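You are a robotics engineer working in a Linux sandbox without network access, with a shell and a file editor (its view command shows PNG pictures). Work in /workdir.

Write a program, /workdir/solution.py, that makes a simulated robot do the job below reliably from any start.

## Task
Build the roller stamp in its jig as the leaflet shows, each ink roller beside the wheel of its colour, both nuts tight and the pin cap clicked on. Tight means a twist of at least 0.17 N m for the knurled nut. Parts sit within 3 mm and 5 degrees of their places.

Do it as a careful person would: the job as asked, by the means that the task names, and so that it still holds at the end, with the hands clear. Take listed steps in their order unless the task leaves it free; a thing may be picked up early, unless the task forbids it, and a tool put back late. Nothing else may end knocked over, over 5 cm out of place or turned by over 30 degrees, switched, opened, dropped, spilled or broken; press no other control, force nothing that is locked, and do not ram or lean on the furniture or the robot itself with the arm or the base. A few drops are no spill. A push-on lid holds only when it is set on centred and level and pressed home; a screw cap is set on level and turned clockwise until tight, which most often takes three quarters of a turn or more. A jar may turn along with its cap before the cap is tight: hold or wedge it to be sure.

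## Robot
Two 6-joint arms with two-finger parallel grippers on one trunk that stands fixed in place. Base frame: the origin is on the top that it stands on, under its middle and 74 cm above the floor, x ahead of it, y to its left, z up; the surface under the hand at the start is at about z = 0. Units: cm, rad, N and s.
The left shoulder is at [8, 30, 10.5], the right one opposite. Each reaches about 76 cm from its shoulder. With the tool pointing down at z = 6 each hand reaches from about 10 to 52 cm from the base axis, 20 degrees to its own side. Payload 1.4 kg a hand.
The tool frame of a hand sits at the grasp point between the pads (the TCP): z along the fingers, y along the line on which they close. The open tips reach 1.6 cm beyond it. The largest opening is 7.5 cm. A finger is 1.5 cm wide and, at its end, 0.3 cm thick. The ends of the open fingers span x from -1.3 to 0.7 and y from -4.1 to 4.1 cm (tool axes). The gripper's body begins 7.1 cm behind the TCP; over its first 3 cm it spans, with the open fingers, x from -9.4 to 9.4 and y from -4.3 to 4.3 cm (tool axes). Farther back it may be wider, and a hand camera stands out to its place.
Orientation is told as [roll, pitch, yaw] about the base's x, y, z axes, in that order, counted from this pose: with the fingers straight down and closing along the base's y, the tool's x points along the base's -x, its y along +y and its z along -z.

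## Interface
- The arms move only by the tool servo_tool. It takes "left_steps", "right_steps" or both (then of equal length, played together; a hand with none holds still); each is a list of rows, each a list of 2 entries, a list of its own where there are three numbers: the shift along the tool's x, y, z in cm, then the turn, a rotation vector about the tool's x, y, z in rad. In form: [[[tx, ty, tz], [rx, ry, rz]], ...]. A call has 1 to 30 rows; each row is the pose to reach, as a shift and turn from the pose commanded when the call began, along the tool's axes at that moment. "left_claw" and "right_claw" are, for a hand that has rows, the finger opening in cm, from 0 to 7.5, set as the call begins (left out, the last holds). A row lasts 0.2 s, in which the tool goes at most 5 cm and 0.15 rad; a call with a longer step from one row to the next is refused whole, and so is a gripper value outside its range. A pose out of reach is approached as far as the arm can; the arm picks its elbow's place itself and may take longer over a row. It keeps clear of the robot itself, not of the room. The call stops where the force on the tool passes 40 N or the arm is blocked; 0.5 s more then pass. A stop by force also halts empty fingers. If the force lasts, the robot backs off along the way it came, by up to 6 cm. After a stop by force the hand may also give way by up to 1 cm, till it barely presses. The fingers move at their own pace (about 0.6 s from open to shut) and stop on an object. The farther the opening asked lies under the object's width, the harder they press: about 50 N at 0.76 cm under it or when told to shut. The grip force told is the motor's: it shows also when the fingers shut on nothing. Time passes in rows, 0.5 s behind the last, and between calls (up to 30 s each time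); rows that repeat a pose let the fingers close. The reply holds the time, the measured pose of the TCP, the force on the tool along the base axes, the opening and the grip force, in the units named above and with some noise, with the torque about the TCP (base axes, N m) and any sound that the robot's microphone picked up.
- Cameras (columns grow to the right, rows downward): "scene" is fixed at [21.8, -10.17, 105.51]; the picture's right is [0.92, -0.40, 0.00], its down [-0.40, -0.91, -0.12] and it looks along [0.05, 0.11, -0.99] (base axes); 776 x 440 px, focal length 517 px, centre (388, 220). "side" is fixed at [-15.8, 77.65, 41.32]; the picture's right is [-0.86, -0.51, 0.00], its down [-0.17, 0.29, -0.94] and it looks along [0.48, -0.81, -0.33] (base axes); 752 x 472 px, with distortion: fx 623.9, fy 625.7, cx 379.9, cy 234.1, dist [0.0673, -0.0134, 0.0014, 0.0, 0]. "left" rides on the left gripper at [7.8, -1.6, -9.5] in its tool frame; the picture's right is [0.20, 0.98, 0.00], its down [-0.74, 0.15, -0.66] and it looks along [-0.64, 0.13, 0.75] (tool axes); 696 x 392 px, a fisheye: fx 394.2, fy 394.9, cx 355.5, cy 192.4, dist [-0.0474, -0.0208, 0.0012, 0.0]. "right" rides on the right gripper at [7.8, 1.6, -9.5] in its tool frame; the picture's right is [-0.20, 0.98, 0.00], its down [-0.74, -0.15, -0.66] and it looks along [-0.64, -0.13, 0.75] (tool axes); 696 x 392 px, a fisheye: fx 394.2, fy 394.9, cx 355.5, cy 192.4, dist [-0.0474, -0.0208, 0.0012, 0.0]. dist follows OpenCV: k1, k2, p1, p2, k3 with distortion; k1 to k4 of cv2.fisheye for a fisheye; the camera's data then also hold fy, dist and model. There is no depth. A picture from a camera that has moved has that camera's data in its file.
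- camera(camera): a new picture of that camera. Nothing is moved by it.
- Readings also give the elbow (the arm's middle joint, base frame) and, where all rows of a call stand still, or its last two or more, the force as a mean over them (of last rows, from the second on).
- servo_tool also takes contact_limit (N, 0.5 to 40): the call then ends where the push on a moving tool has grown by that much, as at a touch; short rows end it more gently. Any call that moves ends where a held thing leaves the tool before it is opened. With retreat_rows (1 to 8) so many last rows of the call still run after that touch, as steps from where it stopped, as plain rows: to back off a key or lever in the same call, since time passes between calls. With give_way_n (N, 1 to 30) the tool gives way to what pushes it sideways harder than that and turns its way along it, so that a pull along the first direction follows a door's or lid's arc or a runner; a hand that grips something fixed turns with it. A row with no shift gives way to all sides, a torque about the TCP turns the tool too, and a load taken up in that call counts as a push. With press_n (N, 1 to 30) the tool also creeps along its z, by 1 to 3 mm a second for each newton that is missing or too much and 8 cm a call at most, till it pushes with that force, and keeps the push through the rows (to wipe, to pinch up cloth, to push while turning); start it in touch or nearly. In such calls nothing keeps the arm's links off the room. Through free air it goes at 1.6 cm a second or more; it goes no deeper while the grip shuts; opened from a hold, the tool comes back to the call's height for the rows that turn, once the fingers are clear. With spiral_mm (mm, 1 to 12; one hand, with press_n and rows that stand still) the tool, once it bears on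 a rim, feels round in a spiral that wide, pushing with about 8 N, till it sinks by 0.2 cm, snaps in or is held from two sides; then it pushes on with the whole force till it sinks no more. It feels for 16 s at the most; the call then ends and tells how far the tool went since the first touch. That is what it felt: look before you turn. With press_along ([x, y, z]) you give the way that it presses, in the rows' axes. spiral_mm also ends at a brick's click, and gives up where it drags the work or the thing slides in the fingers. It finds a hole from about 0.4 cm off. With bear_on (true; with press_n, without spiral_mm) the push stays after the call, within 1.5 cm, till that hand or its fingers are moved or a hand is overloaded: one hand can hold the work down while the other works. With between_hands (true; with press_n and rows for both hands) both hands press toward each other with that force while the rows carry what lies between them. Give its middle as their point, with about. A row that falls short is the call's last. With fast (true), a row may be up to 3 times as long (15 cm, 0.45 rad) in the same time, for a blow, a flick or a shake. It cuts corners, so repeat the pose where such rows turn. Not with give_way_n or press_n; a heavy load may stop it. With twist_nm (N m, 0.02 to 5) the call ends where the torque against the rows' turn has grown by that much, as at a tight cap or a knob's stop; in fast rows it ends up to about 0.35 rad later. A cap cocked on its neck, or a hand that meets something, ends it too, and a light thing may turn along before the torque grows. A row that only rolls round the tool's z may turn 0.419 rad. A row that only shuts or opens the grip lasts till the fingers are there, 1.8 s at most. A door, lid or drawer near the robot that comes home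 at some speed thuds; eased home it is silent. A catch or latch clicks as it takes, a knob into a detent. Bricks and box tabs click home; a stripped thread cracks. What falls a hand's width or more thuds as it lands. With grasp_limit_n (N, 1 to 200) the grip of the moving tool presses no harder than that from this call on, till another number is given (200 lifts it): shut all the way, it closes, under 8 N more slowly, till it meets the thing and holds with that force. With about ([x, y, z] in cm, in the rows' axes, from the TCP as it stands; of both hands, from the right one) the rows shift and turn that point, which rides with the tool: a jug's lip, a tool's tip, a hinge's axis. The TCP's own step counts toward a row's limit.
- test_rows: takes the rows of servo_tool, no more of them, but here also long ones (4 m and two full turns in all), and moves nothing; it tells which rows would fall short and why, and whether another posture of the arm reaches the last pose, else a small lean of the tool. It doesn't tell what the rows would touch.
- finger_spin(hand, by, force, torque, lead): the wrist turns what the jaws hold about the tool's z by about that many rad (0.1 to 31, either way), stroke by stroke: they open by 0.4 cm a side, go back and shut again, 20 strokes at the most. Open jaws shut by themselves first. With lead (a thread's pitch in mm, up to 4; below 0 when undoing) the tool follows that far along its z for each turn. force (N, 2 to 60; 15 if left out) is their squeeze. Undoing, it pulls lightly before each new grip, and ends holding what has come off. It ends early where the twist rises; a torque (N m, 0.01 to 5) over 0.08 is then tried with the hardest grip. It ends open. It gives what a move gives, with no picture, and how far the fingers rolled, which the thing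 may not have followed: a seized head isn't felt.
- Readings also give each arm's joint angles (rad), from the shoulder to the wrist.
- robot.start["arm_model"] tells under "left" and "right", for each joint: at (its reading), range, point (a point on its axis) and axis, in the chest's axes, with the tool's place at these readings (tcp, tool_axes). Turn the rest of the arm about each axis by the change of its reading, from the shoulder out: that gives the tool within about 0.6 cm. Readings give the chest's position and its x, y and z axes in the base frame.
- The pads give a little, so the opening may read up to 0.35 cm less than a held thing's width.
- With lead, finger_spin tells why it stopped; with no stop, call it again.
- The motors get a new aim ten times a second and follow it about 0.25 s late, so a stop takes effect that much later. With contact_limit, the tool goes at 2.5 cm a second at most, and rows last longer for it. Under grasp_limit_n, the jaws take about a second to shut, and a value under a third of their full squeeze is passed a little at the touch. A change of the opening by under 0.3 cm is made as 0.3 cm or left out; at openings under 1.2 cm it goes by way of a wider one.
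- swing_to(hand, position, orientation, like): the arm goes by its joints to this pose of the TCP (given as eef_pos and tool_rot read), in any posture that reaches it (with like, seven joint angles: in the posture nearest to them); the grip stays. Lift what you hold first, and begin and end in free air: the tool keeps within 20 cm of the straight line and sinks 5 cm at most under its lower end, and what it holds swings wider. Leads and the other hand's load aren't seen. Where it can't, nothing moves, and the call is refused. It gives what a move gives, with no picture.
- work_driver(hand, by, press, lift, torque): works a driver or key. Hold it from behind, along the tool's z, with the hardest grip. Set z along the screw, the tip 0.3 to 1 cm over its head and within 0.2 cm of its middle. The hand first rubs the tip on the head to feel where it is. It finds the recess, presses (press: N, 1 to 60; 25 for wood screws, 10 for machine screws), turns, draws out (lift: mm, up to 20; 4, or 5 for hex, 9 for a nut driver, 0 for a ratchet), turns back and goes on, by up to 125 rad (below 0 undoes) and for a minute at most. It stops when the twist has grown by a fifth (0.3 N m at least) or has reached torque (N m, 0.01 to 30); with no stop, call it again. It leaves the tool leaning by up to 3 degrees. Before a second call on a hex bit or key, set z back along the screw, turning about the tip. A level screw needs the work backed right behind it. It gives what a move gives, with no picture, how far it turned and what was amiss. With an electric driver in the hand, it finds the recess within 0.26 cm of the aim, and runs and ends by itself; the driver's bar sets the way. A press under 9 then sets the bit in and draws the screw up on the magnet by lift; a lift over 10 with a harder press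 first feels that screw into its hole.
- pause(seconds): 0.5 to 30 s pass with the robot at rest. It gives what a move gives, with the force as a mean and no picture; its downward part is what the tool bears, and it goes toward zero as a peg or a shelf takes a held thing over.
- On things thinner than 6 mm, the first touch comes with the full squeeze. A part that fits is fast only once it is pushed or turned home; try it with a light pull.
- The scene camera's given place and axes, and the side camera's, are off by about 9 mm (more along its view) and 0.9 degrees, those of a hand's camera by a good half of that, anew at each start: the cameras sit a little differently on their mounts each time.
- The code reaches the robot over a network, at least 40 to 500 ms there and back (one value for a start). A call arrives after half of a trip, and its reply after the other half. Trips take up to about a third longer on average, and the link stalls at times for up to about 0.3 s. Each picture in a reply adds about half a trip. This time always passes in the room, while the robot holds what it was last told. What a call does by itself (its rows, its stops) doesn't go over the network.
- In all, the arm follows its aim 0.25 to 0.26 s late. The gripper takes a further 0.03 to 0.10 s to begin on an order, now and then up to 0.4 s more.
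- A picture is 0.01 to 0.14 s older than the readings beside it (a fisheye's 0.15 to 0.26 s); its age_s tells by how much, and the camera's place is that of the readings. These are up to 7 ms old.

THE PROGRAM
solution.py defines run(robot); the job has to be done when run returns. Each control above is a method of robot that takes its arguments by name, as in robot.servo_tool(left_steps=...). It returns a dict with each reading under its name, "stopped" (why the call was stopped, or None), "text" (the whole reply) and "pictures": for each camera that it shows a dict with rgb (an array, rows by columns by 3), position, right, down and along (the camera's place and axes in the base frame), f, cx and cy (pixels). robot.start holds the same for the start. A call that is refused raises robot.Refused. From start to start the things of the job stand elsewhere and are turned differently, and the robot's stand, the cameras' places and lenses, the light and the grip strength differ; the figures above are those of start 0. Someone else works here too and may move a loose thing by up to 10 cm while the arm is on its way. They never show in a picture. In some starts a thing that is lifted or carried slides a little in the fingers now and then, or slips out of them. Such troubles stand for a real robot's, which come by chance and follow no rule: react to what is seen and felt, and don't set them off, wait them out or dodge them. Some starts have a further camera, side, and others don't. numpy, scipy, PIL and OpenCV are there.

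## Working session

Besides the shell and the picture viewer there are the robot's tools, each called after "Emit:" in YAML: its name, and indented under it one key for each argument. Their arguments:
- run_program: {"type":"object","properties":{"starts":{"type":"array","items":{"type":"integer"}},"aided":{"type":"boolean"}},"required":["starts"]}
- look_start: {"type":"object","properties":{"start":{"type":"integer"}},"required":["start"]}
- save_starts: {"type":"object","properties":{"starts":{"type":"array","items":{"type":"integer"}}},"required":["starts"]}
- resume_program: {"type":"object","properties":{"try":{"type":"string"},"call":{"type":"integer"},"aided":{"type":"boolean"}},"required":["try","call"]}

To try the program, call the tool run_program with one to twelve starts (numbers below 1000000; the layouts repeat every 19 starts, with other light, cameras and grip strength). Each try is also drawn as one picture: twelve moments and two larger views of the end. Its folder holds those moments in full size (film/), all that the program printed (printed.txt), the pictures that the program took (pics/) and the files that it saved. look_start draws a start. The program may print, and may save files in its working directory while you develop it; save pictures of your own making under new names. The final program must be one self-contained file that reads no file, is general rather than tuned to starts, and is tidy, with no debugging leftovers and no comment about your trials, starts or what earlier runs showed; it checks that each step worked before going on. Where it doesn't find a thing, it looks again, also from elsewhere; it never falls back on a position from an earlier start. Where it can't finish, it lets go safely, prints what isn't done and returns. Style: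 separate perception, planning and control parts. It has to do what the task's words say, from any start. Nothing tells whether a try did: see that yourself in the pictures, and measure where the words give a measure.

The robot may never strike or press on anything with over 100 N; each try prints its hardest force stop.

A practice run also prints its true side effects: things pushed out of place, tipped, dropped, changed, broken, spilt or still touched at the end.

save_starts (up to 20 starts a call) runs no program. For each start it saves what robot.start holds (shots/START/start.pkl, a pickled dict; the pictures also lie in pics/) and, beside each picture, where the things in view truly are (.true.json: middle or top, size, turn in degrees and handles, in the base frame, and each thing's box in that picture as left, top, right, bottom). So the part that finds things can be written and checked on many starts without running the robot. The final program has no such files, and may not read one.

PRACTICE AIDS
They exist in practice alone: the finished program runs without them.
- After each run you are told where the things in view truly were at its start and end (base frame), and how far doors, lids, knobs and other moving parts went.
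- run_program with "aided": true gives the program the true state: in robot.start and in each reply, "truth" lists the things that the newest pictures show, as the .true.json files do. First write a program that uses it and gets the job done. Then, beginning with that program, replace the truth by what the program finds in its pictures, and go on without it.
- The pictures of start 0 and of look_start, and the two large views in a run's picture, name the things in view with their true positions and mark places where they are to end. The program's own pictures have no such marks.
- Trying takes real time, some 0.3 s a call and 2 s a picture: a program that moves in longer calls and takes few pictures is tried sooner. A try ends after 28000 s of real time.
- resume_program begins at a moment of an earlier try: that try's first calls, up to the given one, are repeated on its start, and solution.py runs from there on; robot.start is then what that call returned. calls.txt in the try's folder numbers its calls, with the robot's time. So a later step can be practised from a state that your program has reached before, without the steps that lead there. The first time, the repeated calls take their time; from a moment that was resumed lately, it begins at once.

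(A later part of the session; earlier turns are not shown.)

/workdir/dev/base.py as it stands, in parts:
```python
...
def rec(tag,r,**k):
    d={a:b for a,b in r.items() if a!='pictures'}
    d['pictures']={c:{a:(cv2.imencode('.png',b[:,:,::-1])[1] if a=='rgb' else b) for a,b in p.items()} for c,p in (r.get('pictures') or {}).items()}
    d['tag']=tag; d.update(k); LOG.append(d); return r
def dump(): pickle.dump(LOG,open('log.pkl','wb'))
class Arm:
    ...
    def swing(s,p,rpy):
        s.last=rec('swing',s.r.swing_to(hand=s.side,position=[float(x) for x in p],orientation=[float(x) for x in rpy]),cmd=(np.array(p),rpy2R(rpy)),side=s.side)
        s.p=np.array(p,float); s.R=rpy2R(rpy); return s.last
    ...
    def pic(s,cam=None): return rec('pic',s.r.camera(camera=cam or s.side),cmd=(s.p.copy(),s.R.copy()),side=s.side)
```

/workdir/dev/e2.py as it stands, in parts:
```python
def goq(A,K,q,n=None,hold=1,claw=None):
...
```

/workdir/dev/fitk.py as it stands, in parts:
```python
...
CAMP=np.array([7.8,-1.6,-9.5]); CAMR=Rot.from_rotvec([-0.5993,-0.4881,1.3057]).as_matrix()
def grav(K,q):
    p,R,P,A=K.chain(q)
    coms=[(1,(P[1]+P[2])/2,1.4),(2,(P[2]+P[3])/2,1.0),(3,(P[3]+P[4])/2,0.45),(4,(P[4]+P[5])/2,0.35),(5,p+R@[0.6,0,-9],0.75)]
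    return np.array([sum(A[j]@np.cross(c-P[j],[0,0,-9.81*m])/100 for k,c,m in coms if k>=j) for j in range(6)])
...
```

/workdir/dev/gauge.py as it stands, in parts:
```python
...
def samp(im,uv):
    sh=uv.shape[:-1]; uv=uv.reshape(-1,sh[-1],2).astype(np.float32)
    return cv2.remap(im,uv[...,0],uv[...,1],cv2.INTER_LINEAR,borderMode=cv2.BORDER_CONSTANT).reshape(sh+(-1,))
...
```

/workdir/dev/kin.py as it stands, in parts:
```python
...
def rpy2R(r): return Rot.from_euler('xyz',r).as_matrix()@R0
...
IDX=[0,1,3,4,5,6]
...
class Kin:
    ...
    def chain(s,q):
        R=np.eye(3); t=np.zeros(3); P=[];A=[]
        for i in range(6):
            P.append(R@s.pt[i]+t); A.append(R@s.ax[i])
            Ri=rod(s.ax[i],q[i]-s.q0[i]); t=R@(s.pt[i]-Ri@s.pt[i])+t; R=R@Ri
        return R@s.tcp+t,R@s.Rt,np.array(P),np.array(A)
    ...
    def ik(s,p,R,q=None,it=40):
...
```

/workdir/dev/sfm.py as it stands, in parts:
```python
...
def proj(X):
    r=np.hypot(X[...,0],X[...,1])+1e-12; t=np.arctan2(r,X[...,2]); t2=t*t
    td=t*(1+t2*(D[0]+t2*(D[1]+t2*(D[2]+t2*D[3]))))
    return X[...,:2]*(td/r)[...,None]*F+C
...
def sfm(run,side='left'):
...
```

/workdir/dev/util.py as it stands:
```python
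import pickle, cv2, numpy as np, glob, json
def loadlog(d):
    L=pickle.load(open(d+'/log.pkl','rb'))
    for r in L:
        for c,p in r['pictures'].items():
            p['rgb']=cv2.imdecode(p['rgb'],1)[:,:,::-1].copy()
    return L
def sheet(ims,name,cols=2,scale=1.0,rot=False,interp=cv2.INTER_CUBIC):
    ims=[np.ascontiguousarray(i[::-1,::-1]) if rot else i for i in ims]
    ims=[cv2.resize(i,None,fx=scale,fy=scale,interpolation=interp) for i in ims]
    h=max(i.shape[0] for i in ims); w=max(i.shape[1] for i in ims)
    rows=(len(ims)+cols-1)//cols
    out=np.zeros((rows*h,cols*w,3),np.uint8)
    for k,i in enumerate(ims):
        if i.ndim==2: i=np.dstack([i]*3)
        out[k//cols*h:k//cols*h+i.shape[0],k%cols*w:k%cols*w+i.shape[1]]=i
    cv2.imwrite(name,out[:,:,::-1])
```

View /tmp/a.png

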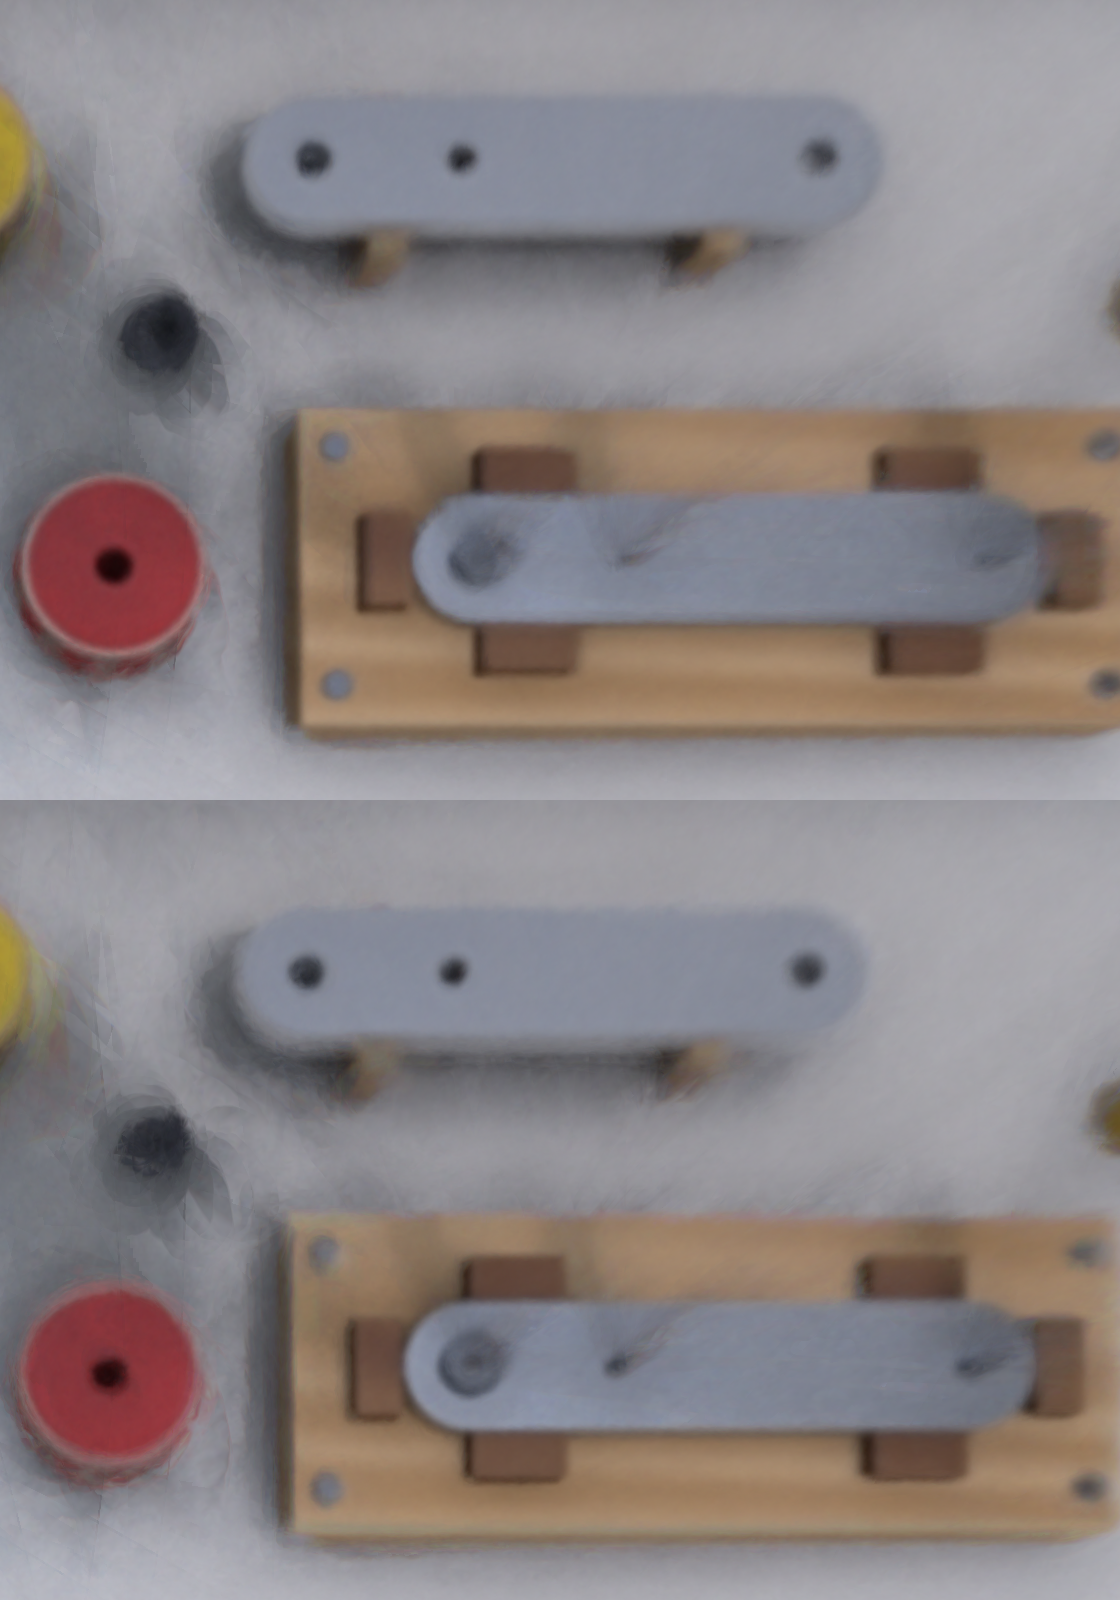

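```bash
cd /workdir && cat > /tmp/t.py <<'E'
import sys; sys.path.insert(0,'/workdir/dev')
from gauge import *
run='runs/005_start4'
L=loadlog(run); S=pickle.load(open(run+'/sfm.pkl','rb'))
Rg=Rot.from_rotvec([-0.006,0.015,0.003]).as_matrix(); c=np.array([30,15,1]); pos=(S['posw']-c)@Rg.T*0.997+c+[-0.09,0,-0.02]; Rs=Rg@S['Rw']
ims=[L[i]['pictures']['left']['rgb'] for i in S['idx']]
out=[]
for rod_ in ([33.95,13.15],[33.93,9.55],[33.93,0.72]):
    st=[]
    for k,im in enumerate(ims):
        d=np.r_[rod_,12]-pos[k]; n=np.array([-d[1],d[0],0])/np.hypot(d[0],d[1])
        zs=np.arange(14,9.5,-0.0125); ss=np.arange(-1,1,0.0125)
        X=np.r_[rod_,0]+zs[:,None,None]*np.array([0,0,1])+ss[None,:,None]*n
        r=samp(im,proj((X-pos[k])@Rs[k])); st.append((np.linalg.norm(d)+3*abs(d[2])/np.hypot(d[0],d[1])+(100 if r.mean()<75 or (r.sum(-1)==0).any() else 0),r))
    st.sort(key=lambda a:a[0])
    for a,r in st[:10]:
        r=r.copy(); r[::80,:15]=(255,0,0); r[:10,::40]=(255,0,0); out.append(r)
sheet(out,'/tmp/a.png',10)
E
python3 /tmp/t.py 2>/dev/null
cat > dev/e3.py <<'E'
def run(robot):
    L=Arm(robot,'left'); K=Kin(robot.start,'left'); Rr=Arm(robot,'right'); KR=Kin(robot.start,'right')
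    rec('start',robot.start)
    L.swing([34,26,16],[0,-0.2,-0.3]); Rr.swing([34,-26,17],[0,-0.3,0.3])
    def go(A,KK,p,rpy,claw=None,cam=None):
        q,e,m=KK.ik(np.array(p,float),rpy2R(rpy)); print(p,rpy,q.round(2),round(e,3),round(m,2))
        if e>0.01 or m<0.0: return
        r=goq(A,KK,q,claw=claw,hold=4); print(r['stopped'],r[A.side+'_width']); A.pic(cam)
    for w in (7.5,6,4.5,3,1.5,0): go(L,K,[18,14,12],[0,0,-1.2],w)
    for w in (7.5,6,4.5,3,1.5,0): go(Rr,KR,[20,-18,14],[0,0,1.2],w)
    go(L,K,[24,14,14],[0,0,0],7.5)
    go(Rr,KR,[24,-3,17],[0,-0.7,1.57],7.5)
    go(Rr,KR,[24,0,11],[0,-0.8,1.57],7.5)
    go(L,K,[24,14,14],[0,0,-1.57],7.5,'right')
    go(L,K,[24,14,14],[0,0,-1.57],0,'right')
    go(L,K,[24,14,14],[0,0,-0.8],7.5,'right')
    go(L,K,[24,14,14],[0,0,0.8],7.5,'right')
    go(Rr,KR,[22,-18,16],[0,-0.2,0.8],7.5)
    go(L,K,[23,14.5,8],[0,0,-0.8],7.5)
    go(L,K,[23,14.5,3],[0,0,-0.8],7.5)
    go(L,K,[23,14.5,12],[0,0,-0.8],7.5)
    for p in ([20.2,-12.3],[30,-13.1],[21,-17.5],[43,-9]):
        go(Rr,KR,p+[12],[0,-0.15,0.6],7.5); go(Rr,KR,p+[3.5],[0,-0.15,0.6],7.5); go(Rr,KR,p+[12],[0,-0.15,0.6],7.5)
    dump()
E
python3 - <<'E'
s=open('/workdir/dev/e2.py').read(); open('/workdir/dev/goq.py','w').write(s[:s.index('def run')])
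E
cat dev/kin.py dev/base.py dev/goq.py dev/e3.py > solution.py
```

```text
(no output)
```

View /tmp/a.png

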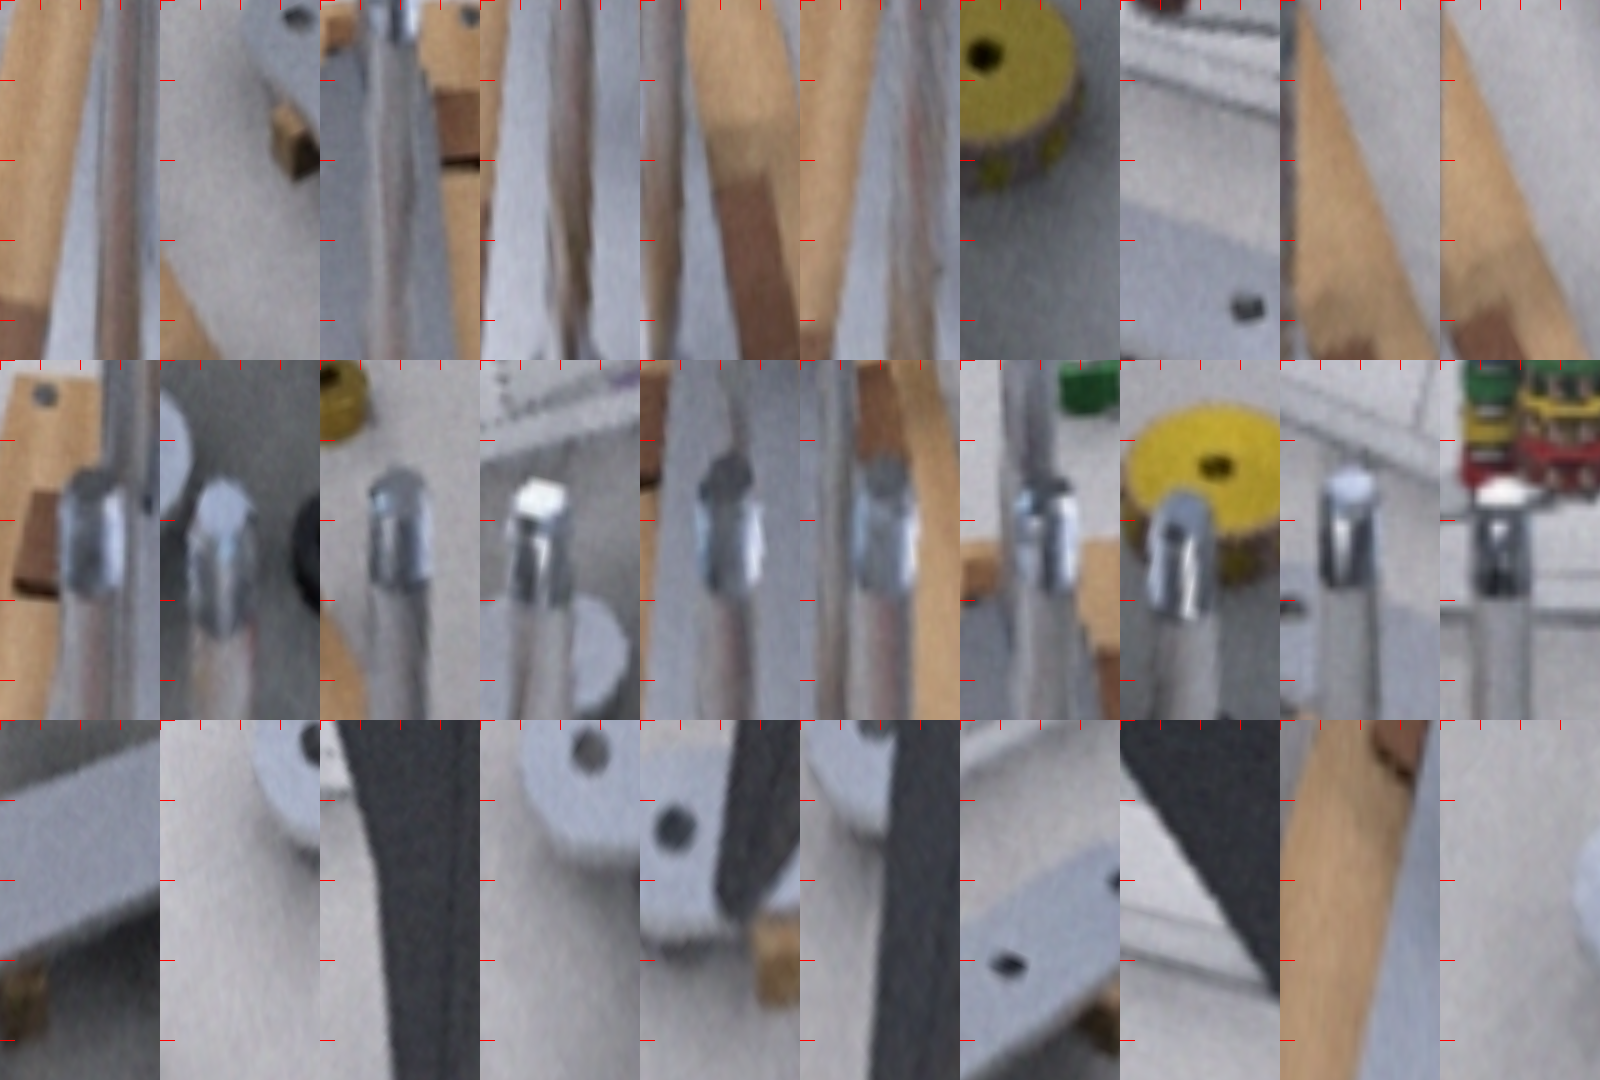

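Emit:
run_program:
  starts: [15]

```text
start 15: the program ran to its end; ended at 129 s after 72 calls; force stops 0; side effects: none; picture: runs/006_start15/film.png
truly, at the start (base frame, cm): red picture wheel middle [23.0, 14.5, 0.6], turned -114.0 degrees; red ink roller middle [27.7, -23.9, 1.0], turned -59.0 degrees; yellow picture wheel middle [38.0, 21.1, 0.6], turned -112.0 degrees; spacer ring middle [20.2, -12.3, 0.4], turned -88.0 degrees; yellow ink roller middle [38.0, -22.2, 1.0], turned -4.0 degrees; green picture wheel middle [27.4, 27.6, 0.6], turned -3.0 degrees; spacer ring middle [16.7, -7.7, 0.4], turned -169.0 degrees; green ink roller middle [38.0, -13.9, 1.0], turned 85.0 degrees; blue picture wheel middle [38.5, 31.8, 0.6], turned -8.0 degrees; spacer ring middle [19.3, 0.5, 0.4], turned 107.0 degrees; blue ink roller middle [7.8, -3.4, 1.0], turned 110.0 degrees; purple picture wheel middle [17.1, 27.5, 0.6], turned 99.0 degrees; spacer ring middle [26.4, -3.1, 0.4], turned -86.0 degrees; purple ink roller middle [30.0, -13.1, 1.0], turned -163.0 degrees; wooden grip middle [45.1, -22.3, 4.8], turned 8.0 degrees; side plate middle [44.0, 7.0, 1.3], turned -90.0 degrees
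truly, at the end (base frame, cm): red picture wheel middle [17.0, 15.2, 0.6], turned -114.0 degrees; red ink roller middle [27.7, -23.9, 1.0], turned -59.0 degrees; yellow picture wheel middle [38.0, 21.1, 0.6], turned -112.0 degrees; spacer ring middle [20.2, -12.3, 0.4], turned -88.0 degrees; yellow ink roller middle [38.0, -22.2, 1.0], turned -4.0 degrees; green picture wheel middle [27.4, 27.6, 0.6], turned -3.0 degrees; spacer ring middle [16.7, -7.7, 0.4], turned -169.0 degrees; green ink roller middle [38.0, -13.9, 1.0], turned 85.0 degrees; blue picture wheel middle [38.5, 31.8, 0.6], turned -8.0 degrees; spacer ring middle [19.3, 0.5, 0.4], turned 107.0 degrees; blue ink roller middle [7.8, -3.4, 1.0], turned 110.0 degrees; purple picture wheel middle [17.1, 27.5, 0.6], turned 99.0 degrees; spacer ring middle [26.4, -3.1, 0.4], turned -86.0 degrees; purple ink roller middle [30.0, -13.1, 1.0], turned -163.0 degrees; wooden grip middle [45.1, -22.3, 4.8], turned 8.0 degrees; side plate middle [44.0, 7.0, 1.3], turned -90.0 degrees
 0.98 -0.11  1.95  1.3   1.57 -0.22] 0.0 0.23
None 0.0
[20, -18, 14] [0, 0, 1.2] [ 0.8  -0.18  1.93  1.39  1.57 -0.4 ] 0.0 0.14
None 7.5
[20, -18, 14] [0, 0, 1.2] [ 0.8  -0.18  1.93  1.39  1.57 -0.4 ] 0.0 0.14
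None 6.01
[20, -18, 14] [0, 0, 1.2] [ 0.8  -0.18  1.93  1.39  1.57 -0.4 ] 0.0 0.14
None 4.49
[20, -18, 14] [0, 0, 1.2] [ 0.8  -0.18  1.93  1.39  1.57 -0.4 ] 0.0 0.14
None 3.0
[20, -18, 14] [0, 0, 1.2] [ 0.8  -0.18  1.93  1.39  1.57 -0.4 ] 0.0 0.14
None 1.49
[20, -18, 14] [0, 0, 1.2] [ 0.8  -0.18  1.93  1.39  1.57 -0.4 ] 0.0 0.14
None 0.0
[24, 14, 14] [0, 0, 0] [0.62 0.01 1.75 1.38 1.57 0.62] 0.0 0.16
None 7.46
[24, -3, 17] [0, -0.7, 1.57] [ 0.83 -0.17  1.89  0.87  1.12 -0.61] 0.0 0.67
None 7.5
[24, 0, 11] [0, -0.8, 1.57] [ 0.87 -0.13  2.15  0.46  1.09 -0.53] 0.0 0.91
None 7.5
[24, 14, 14] [0, 0, -1.57] [ 0.85  0.    1.77  1.38  1.57 -0.72] 0.001 0.16
None 7.46
[24, 14, 14] [0, 0, -1.57] [ 0.85  0.    1.77  1.38  1.57 -0.72] 0.001 0.16
None 0.0
[24, 14, 14] [0, 0, -0.8] [ 0.74  0.05  1.72  1.38  1.57 -0.06] 0.0 0.16
None 7.5
[24, 14, 14] [0, 0, 0.8] [ 0.55 -0.1   1.86  1.38  1.57  1.35] 0.0 0.16
None 7.5
[22, -18, 16] [0, -0.2, 0.8] [ 0.65 -0.28  1.91  1.31  1.54 -0.15] 0.0 0.22
None 7.5
[23, 14.5, 8] [0, 0, -0.8] [ 0.75  0.02  1.98  1.14  1.57 -0.05] 0.0 0.4
None 7.5
[23, 14.5, 3] [0, 0, -0.8] [ 0.75  0.08  2.13  0.93  1.57 -0.05] 0.0 0.6
None 7.5
[23, 14.5, 12] [0, 0, -0.8] [ 0.75  0.01  1.84  1.3   1.57 -0.05] 0.001 0.24
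None 7.5
[20.2, -12.3, 12] [0, -0.15, 0.6] [ 0.87 -0.14  1.96  1.18  1.61  0.27] 0.0 0.36
None 7.5
[20.2, -12.3, 3.5] [0, -0.15, 0.6] [ 0.87 -0.08  2.25  0.83  1.61  0.27] 0.0 0.71
None 7.5
[20.2, -12.3, 12] [0, -0.15, 0.6] [ 0.87 -0.14  1.96  1.18  1.61  0.27] 0.0 0.36
None 7.5
[30, -13.1, 12] [0, -0.15, 0.6] [0.61 0.11 1.71 1.17 1.57 0.01] 0.0 0.37
None 7.5
[30, -13.1, 3.5] [0, -0.15, 0.6] [0.61 0.17 1.99 0.83 1.57 0.01] 0.0 0.7
None 7.5
[30, -13.1, 12] [0, -0.15, 0.6] [0.61 0.11 1.71 1.17 1.57 0.01] 0.0 0.37
None 7.5
[21, -17.5, 12] [0, -0.15, 0.6] [ 0.69 -0.27  2.06  1.2   1.58  0.09] 0.0 0.34
None 7.5
[21, -17.5, 3.5] [0, -0.15, 0.6] [ 0.69 -0.21  2.36  0.84  1.58  0.09] 0.0 0.69
None 7.5
[21, -17.5, 12] [0, -0.15, 0.6] [ 0.69 -0.27  2.06  1.2   1.58  0.09] 0.0 0.34
None 7.5
[43, -9, 12] [0, -0.15, 0.6] [ 0.52  0.68  0.91  1.4   1.56 -0.08] 0.0 0.14
None 7.5
[43, -9, 3.5] [0, -0.15, 0.6] [ 0.52  0.67  1.28  1.05  1.56 -0.08] 0.0 0.49
None 7.5
[43, -9, 12] [0, -0.15, 0.6] [ 0.52  0.68  0.91  1.4   1.56 -0.08] 0.0 0.14
None 7.5
```

```bash
cd /workdir && python3 - <<'E'
import sys; sys.path.insert(0,'dev')
from util import *
L=loadlog('runs/006_start15'); P=[list(r['pictures'].values())[0]['rgb'] for r in L if r['tag']=='pic']
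print(len(P))
sheet([P[i] for i in (2,5,13,14,15,16,17,18)],'/tmp/a.png',2,1.1,True)
sheet([P[i][40:330,190:500] for i in (21,24,27,30,33,32)],'/tmp/b.png',3,2,True)
E
```

```text
35
```

View /tmp/a.png

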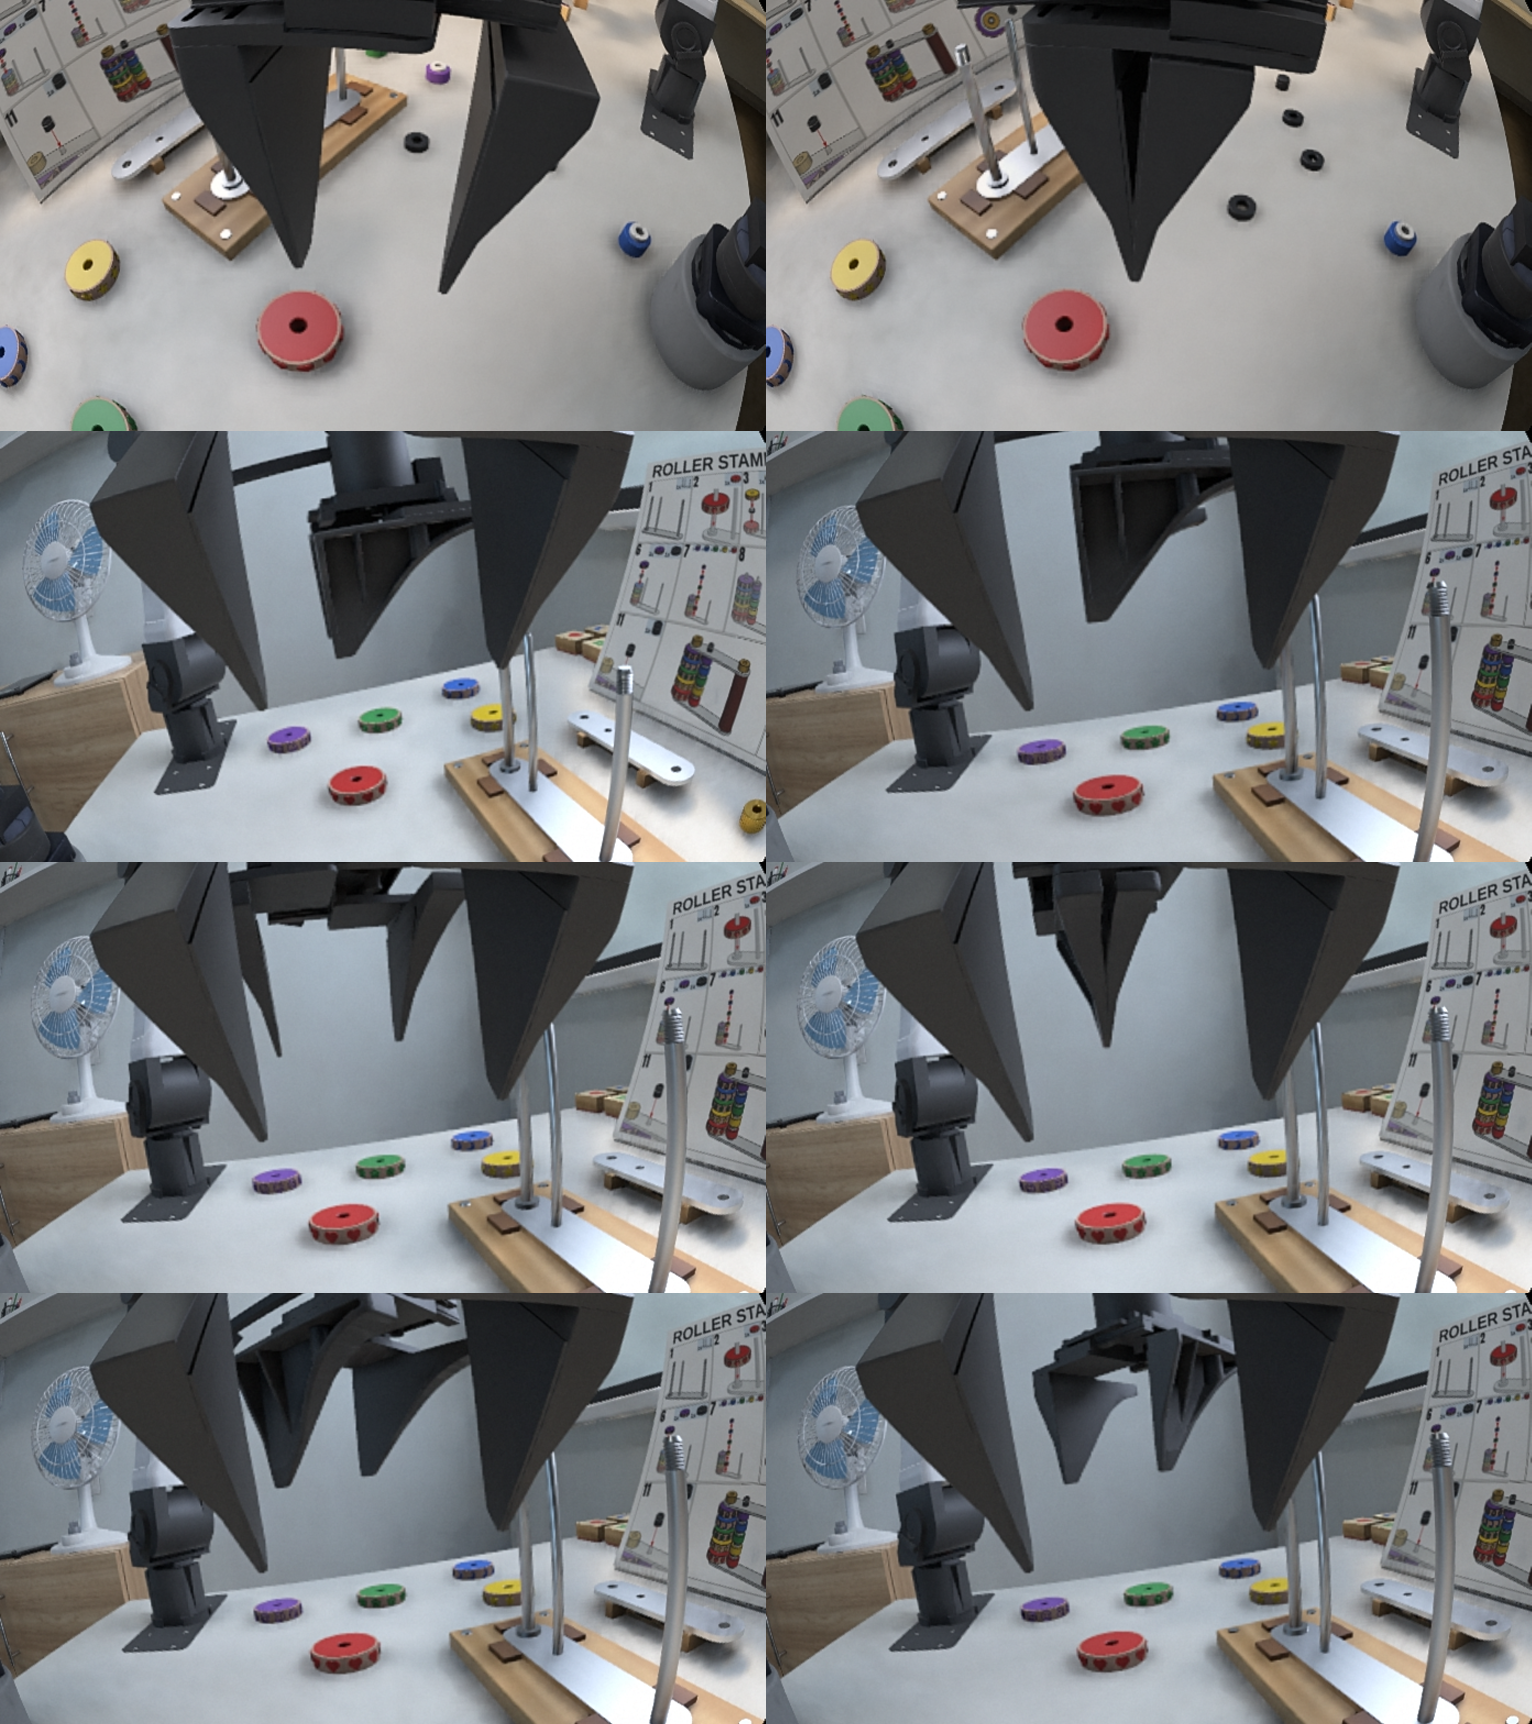

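View /tmp/b.png

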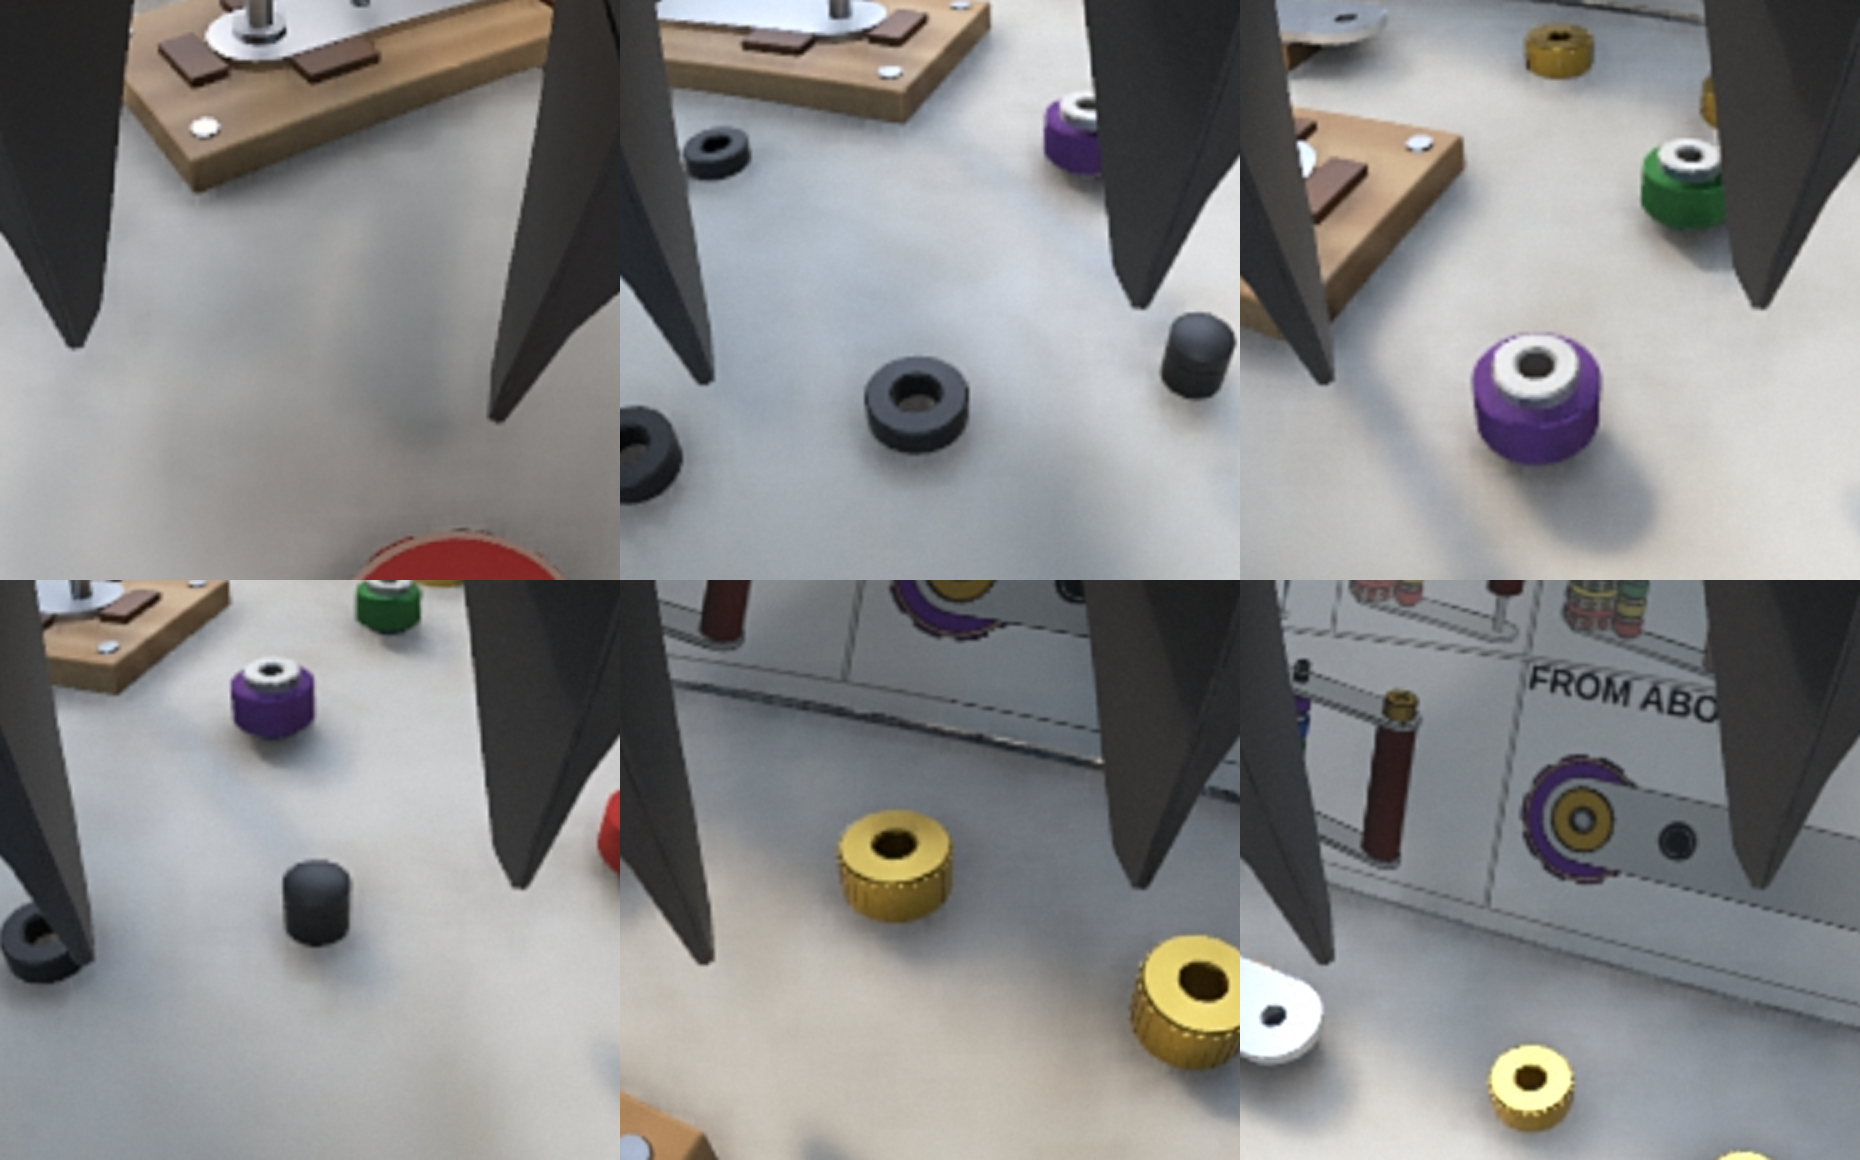

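```bash
cd /workdir && cat > /tmp/t.py <<'E'
import sys; sys.path.insert(0,'/workdir/dev')
from fitk import *
for run,side in (('runs/005_start15','left'),('runs/005_start4','left'),('runs/006_start15','right')):
    L=loadlog(run); K=Kin(L[0],side); T=[];E=[];G=[];D=[];pq=None;Q=[]
    for r in L:
        if r['tag']!='move' or r['side']!=side: continue
        q=np.array(r[side+'_joint angles'])[IDX]; p,R,P,A=K.chain(q)
        J=np.vstack([np.cross(A,p-P).T/100,A.T]); tau=J.T@np.r_[r[side+'_force'],r[side+'_torque']]
        T.append(tau);E.append(r['qc']-q);G.append(grav(K,q)); D.append(q-pq if pq is not None else 0*q); pq=q; Q.append(q)
    T,E,G,D,Q=map(np.array,(T,E,G,D,Q)); print(run,side)
    for j in range(6):
        A=np.c_[E[:,j],np.ones(len(E)),G[:,j]]; x=np.linalg.lstsq(A,T[:,j],rcond=None)[0]
        ok=np.abs(D[:,j])>0.06; s=np.sign(D[ok,j]); ok2=np.sign(E[ok,j])==s
        B=np.c_[s,np.ones(ok.sum()),G[ok,j],s*np.abs(G[ok,j])][ok2][:,:(4 if j==1 else 2)]; y=np.linalg.lstsq(B,E[ok,j][ok2],rcond=None)[0] if ok2.sum()>4 else np.zeros(B.shape[1])
        print(j,'tau fit',x,'res %.3f'%(T[:,j]-A@x).std(),'| lag fit',y*1e3,'res %.1f'%(1e3*(E[ok,j][ok2]-B@y).std()),ok.sum(),ok2.sum())
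L=loadlog('runs/005_start15'); K=Kin(L[0],'left')
for i,r in enumerate(L):
    if r['tag']=='pic' and i<130:
        c=r['pictures']['left']; Rt=np.c_[c['right'],c['down'],c['along']]@CAMR.T; Rt=Rot.from_matrix(Rt).as_matrix(); pt=c['position']-Rt@CAMP
        q0=np.array(L[i-1]['left_joint angles'])[IDX]; q=K.ik(pt,Rt,q0)[0]; q1=K.ik(np.array(L[i-1]['left_eef_pos']),rpy2R(L[i-1]['left_tool_rot']),q0)[0]
        print(np.round((L[i-1]['qc']-q0)*1e3,1),np.round((q1-q0)*1e3,1),np.round((q-q0)*1e3,1))
E
python3 /tmp/t.py
```

```text
runs/005_start15 left
0 tau fit [-26.297   0.022   0.   ] res 0.233 | lag fit [ 8.15  -0.685] res 2.5 49 49
1 tau fit [ 3.623 -0.271  0.099] res 0.437 | lag fit [ 9.227  1.346 -1.072  2.389] res 1.9 45 45
2 tau fit [-67.288  -2.003   0.384] res 0.561 | lag fit [19.913 -2.42 ] res 2.9 46 46
3 tau fit [10.447 -0.033  0.372] res 0.758 | lag fit [20.335 -1.349] res 2.3 25 25
4 tau fit [3.782 0.02  0.298] res 0.186 | lag fit [17.338 -0.297] res 2.5 45 45
5 tau fit [-5.991 -0.019  0.047] res 0.112 | lag fit [21.012 -0.583] res 5.6 59 59
runs/005_start4 left
0 tau fit [-25.874   0.05    0.   ] res 0.208 | lag fit [7.481 0.406] res 2.4 50 48
1 tau fit [ 3.332 -0.123  0.054] res 0.473 | lag fit [ 7.463 -0.415 -0.683  2.259] res 2.6 44 44
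2 tau fit [-67.299  -2.196   0.43 ] res 0.453 | lag fit [20.048 -2.834] res 3.5 46 46
3 tau fit [ 6.488  0.082 -0.049] res 0.717 | lag fit [21.405 -0.672] res 2.7 26 26
4 tau fit [ 3.773 -0.001  0.244] res 0.173 | lag fit [17.534  1.154] res 2.7 46 46
5 tau fit [-5.537 -0.001  0.034] res 0.108 | lag fit [21.293  0.162] res 4.9 60 60
runs/006_start15 right
0 tau fit [-33.893   0.095   0.   ] res 0.148 | lag fit [5.677 1.902] res 1.5 5 5
1 tau fit [-1.993 -0.617  0.143] res 0.707 | lag fit [-0.314  4.676 -1.978  4.506] res 1.8 6 6
2 tau fit [-65.062  -0.858   0.132] res 0.686 | lag fit [20.736 -6.195] res 2.4 13 13
3 tau fit [17.367 -0.24   1.855] res 0.938 | lag fit [19.482  0.148] res 2.9 13 13
4 tau fit [1.067 0.007 0.31 ] res 0.150 | lag fit [0. 0.] res 15.3 3 3
5 tau fit [-4.216 -0.003  2.286] res 0.075 | lag fit [17.138  1.229] res 2.5 5 5
[  5.   16.  -18.3 -23.8  -1.6  20.2] [ 0.5  0.1 -1.   0.4  0.2  1.4] [-0.5  1.7 -2.7  0.4 -0.3  4.7]
[ -6.6 -21.9  20.7  17.5  14.5 -16.8] [ 0.2  0.8  1.1 -0.1  1.1  0.7] [-1.4  2.1  0.1 -0.2 -0.5 -5. ]
[ -8.3  13.4 -19.4  20.4 -20.5  19.2] [ 1.   1.6 -0.5  1.4 -0.6  0.6] [ 0.   2.4  0.1  0.8 -2.4  2.7]
[  7.4  19.3 -23.5  -5.1  14.1  21.6] [ 1.3  1.9 -2.   1.9  0.3 -0.1] [ 0.4  1.8 -1.6  0.8  1.2  4.6]
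[ -7.4  19.5  -1.3 -18.8  15.2 -18.2] [-1.   1.2 -1.8  1.2 -0.7  2.1] [-1.2  1.5 -0.9 -0.4 -1.4 -1. ]
[ -8.4 -20.8  17.   20.3 -18.3  17.9] [-0.1 -0.5  0.2 -0.1 -0.4 -1.5] [ 0.6  0.6 -1.1  1.  -1.3  3.4]
[  8.9   0.4  14.9 -19.7  20.7 -16.4] [-0.1  1.1 -1.5  0.5  0.2  1. ] [-0.3  2.1 -2.5  0.   0.9 -1.7]
[-11.9  16.6 -23.1 -21.3   6.1  15.5] [-0.1 -0.3  0.6 -1.3 -0.2  0.1] [-4.1  1.1 -0.8 -4.  -1.3  3.3]
[  8.5  23.3 -20.1  15.5 -17.2  16.1] [-0.4 -0.8  0.   0.2  0.8  0.1] [-1.3  1.4 -0.6 -0.1 -0.2  4.9]
[  7.5 -16.7   2.4  18.2  19.5  16.2] [ 0.2  1.2 -2.8  1.5  1.3 -0.5] [-0.3  1.3 -2.3  2.9  4.6  2. ]
[ -8.1 -26.2  18.8 -24.2 -18.9 -17.4] [-0.2 -1.1  0.8 -0.8 -1.3 -0.8] [-1.4 -0.9  2.3 -4.3 -4.2 -2.7]
[ -6.  -12.6  16.3  21.  -15.1 -19.4] [-0.6  2.1 -0.2 -0.2 -0.3 -1.3] [ 1.2  2.2 -0.8  0.8  0.1 -0.4]
[  5.5  20.2 -23.8  17.   17.   17.9] [-1.1  0.6 -2.4  1.3 -1.3 -1.7] [-2.1 -0.1 -0.9 -0.6 -0.2  0.3]
[ -9.3 -25.9  22.1 -20.4 -16.  -20. ] [-0.1  0.5  0.9  0.4 -1.9  0. ] [-0.9  2.9 -1.4  0.9 -2.3 -2.7]
[  5.7 -22.8  -9.8   5.3 -16.1  15.9] [ 1.3  0.4 -0.3  0.6  0.4  1.7] [-0.2  1.7 -0.8 -0.8  0.1  3.8]
[ -7.5 -22.4  17.6  15.1  17.6 -20.8] [ 1.1  0.1  0.6 -2.3  0.7 -0.1] [-0.1  1.3 -1.7 -1.7  0.5 -6.4]
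[-10.6 -12.   14.5 -18.4 -19.3  11.7] [ 1.7  0.6  0.3 -0.2  0.7  1.6] [ 2.6  1.4  0.  -1.6 -2.6  3.3]
[-11.9  16.3 -22.9  19.3 -18.1  18. ] [-0.1 -0.5 -0.2  1.3  0.9 -0.2] [-3.   1.1 -1.   0.7 -2.7  2.8]
[  5.9 -20.9  17.4 -20.9  15.6 -20. ] [-0.3  0.4  0.3  0.8  0.4  0.7] [ 0.4  1.5 -0.3  0.2  1.7 -0.1]
[ -8.2  13.9 -21.5  19.1 -17.5  17.1] [ 2.  -0.7  0.5  0.3 -0.3  0.7] [ 0.8  2.5 -2.4  1.8 -1.8  5. ]
[-11.7 -10.8  13.7 -17.2 -22.1 -24.9] [-1.4 -0.2 -0.9  1.6 -1.6 -1.9] [ 0.3  2.1 -1.4 -0.  -1.3 -1.4]
[  2.4  14.2 -24.4  19.9  15.6  11.8] [ 1.1 -1.6  1.5 -0.8 -0.3  2.4] [-1.2  1.7 -0.4 -1.   0.5  3.8]
```

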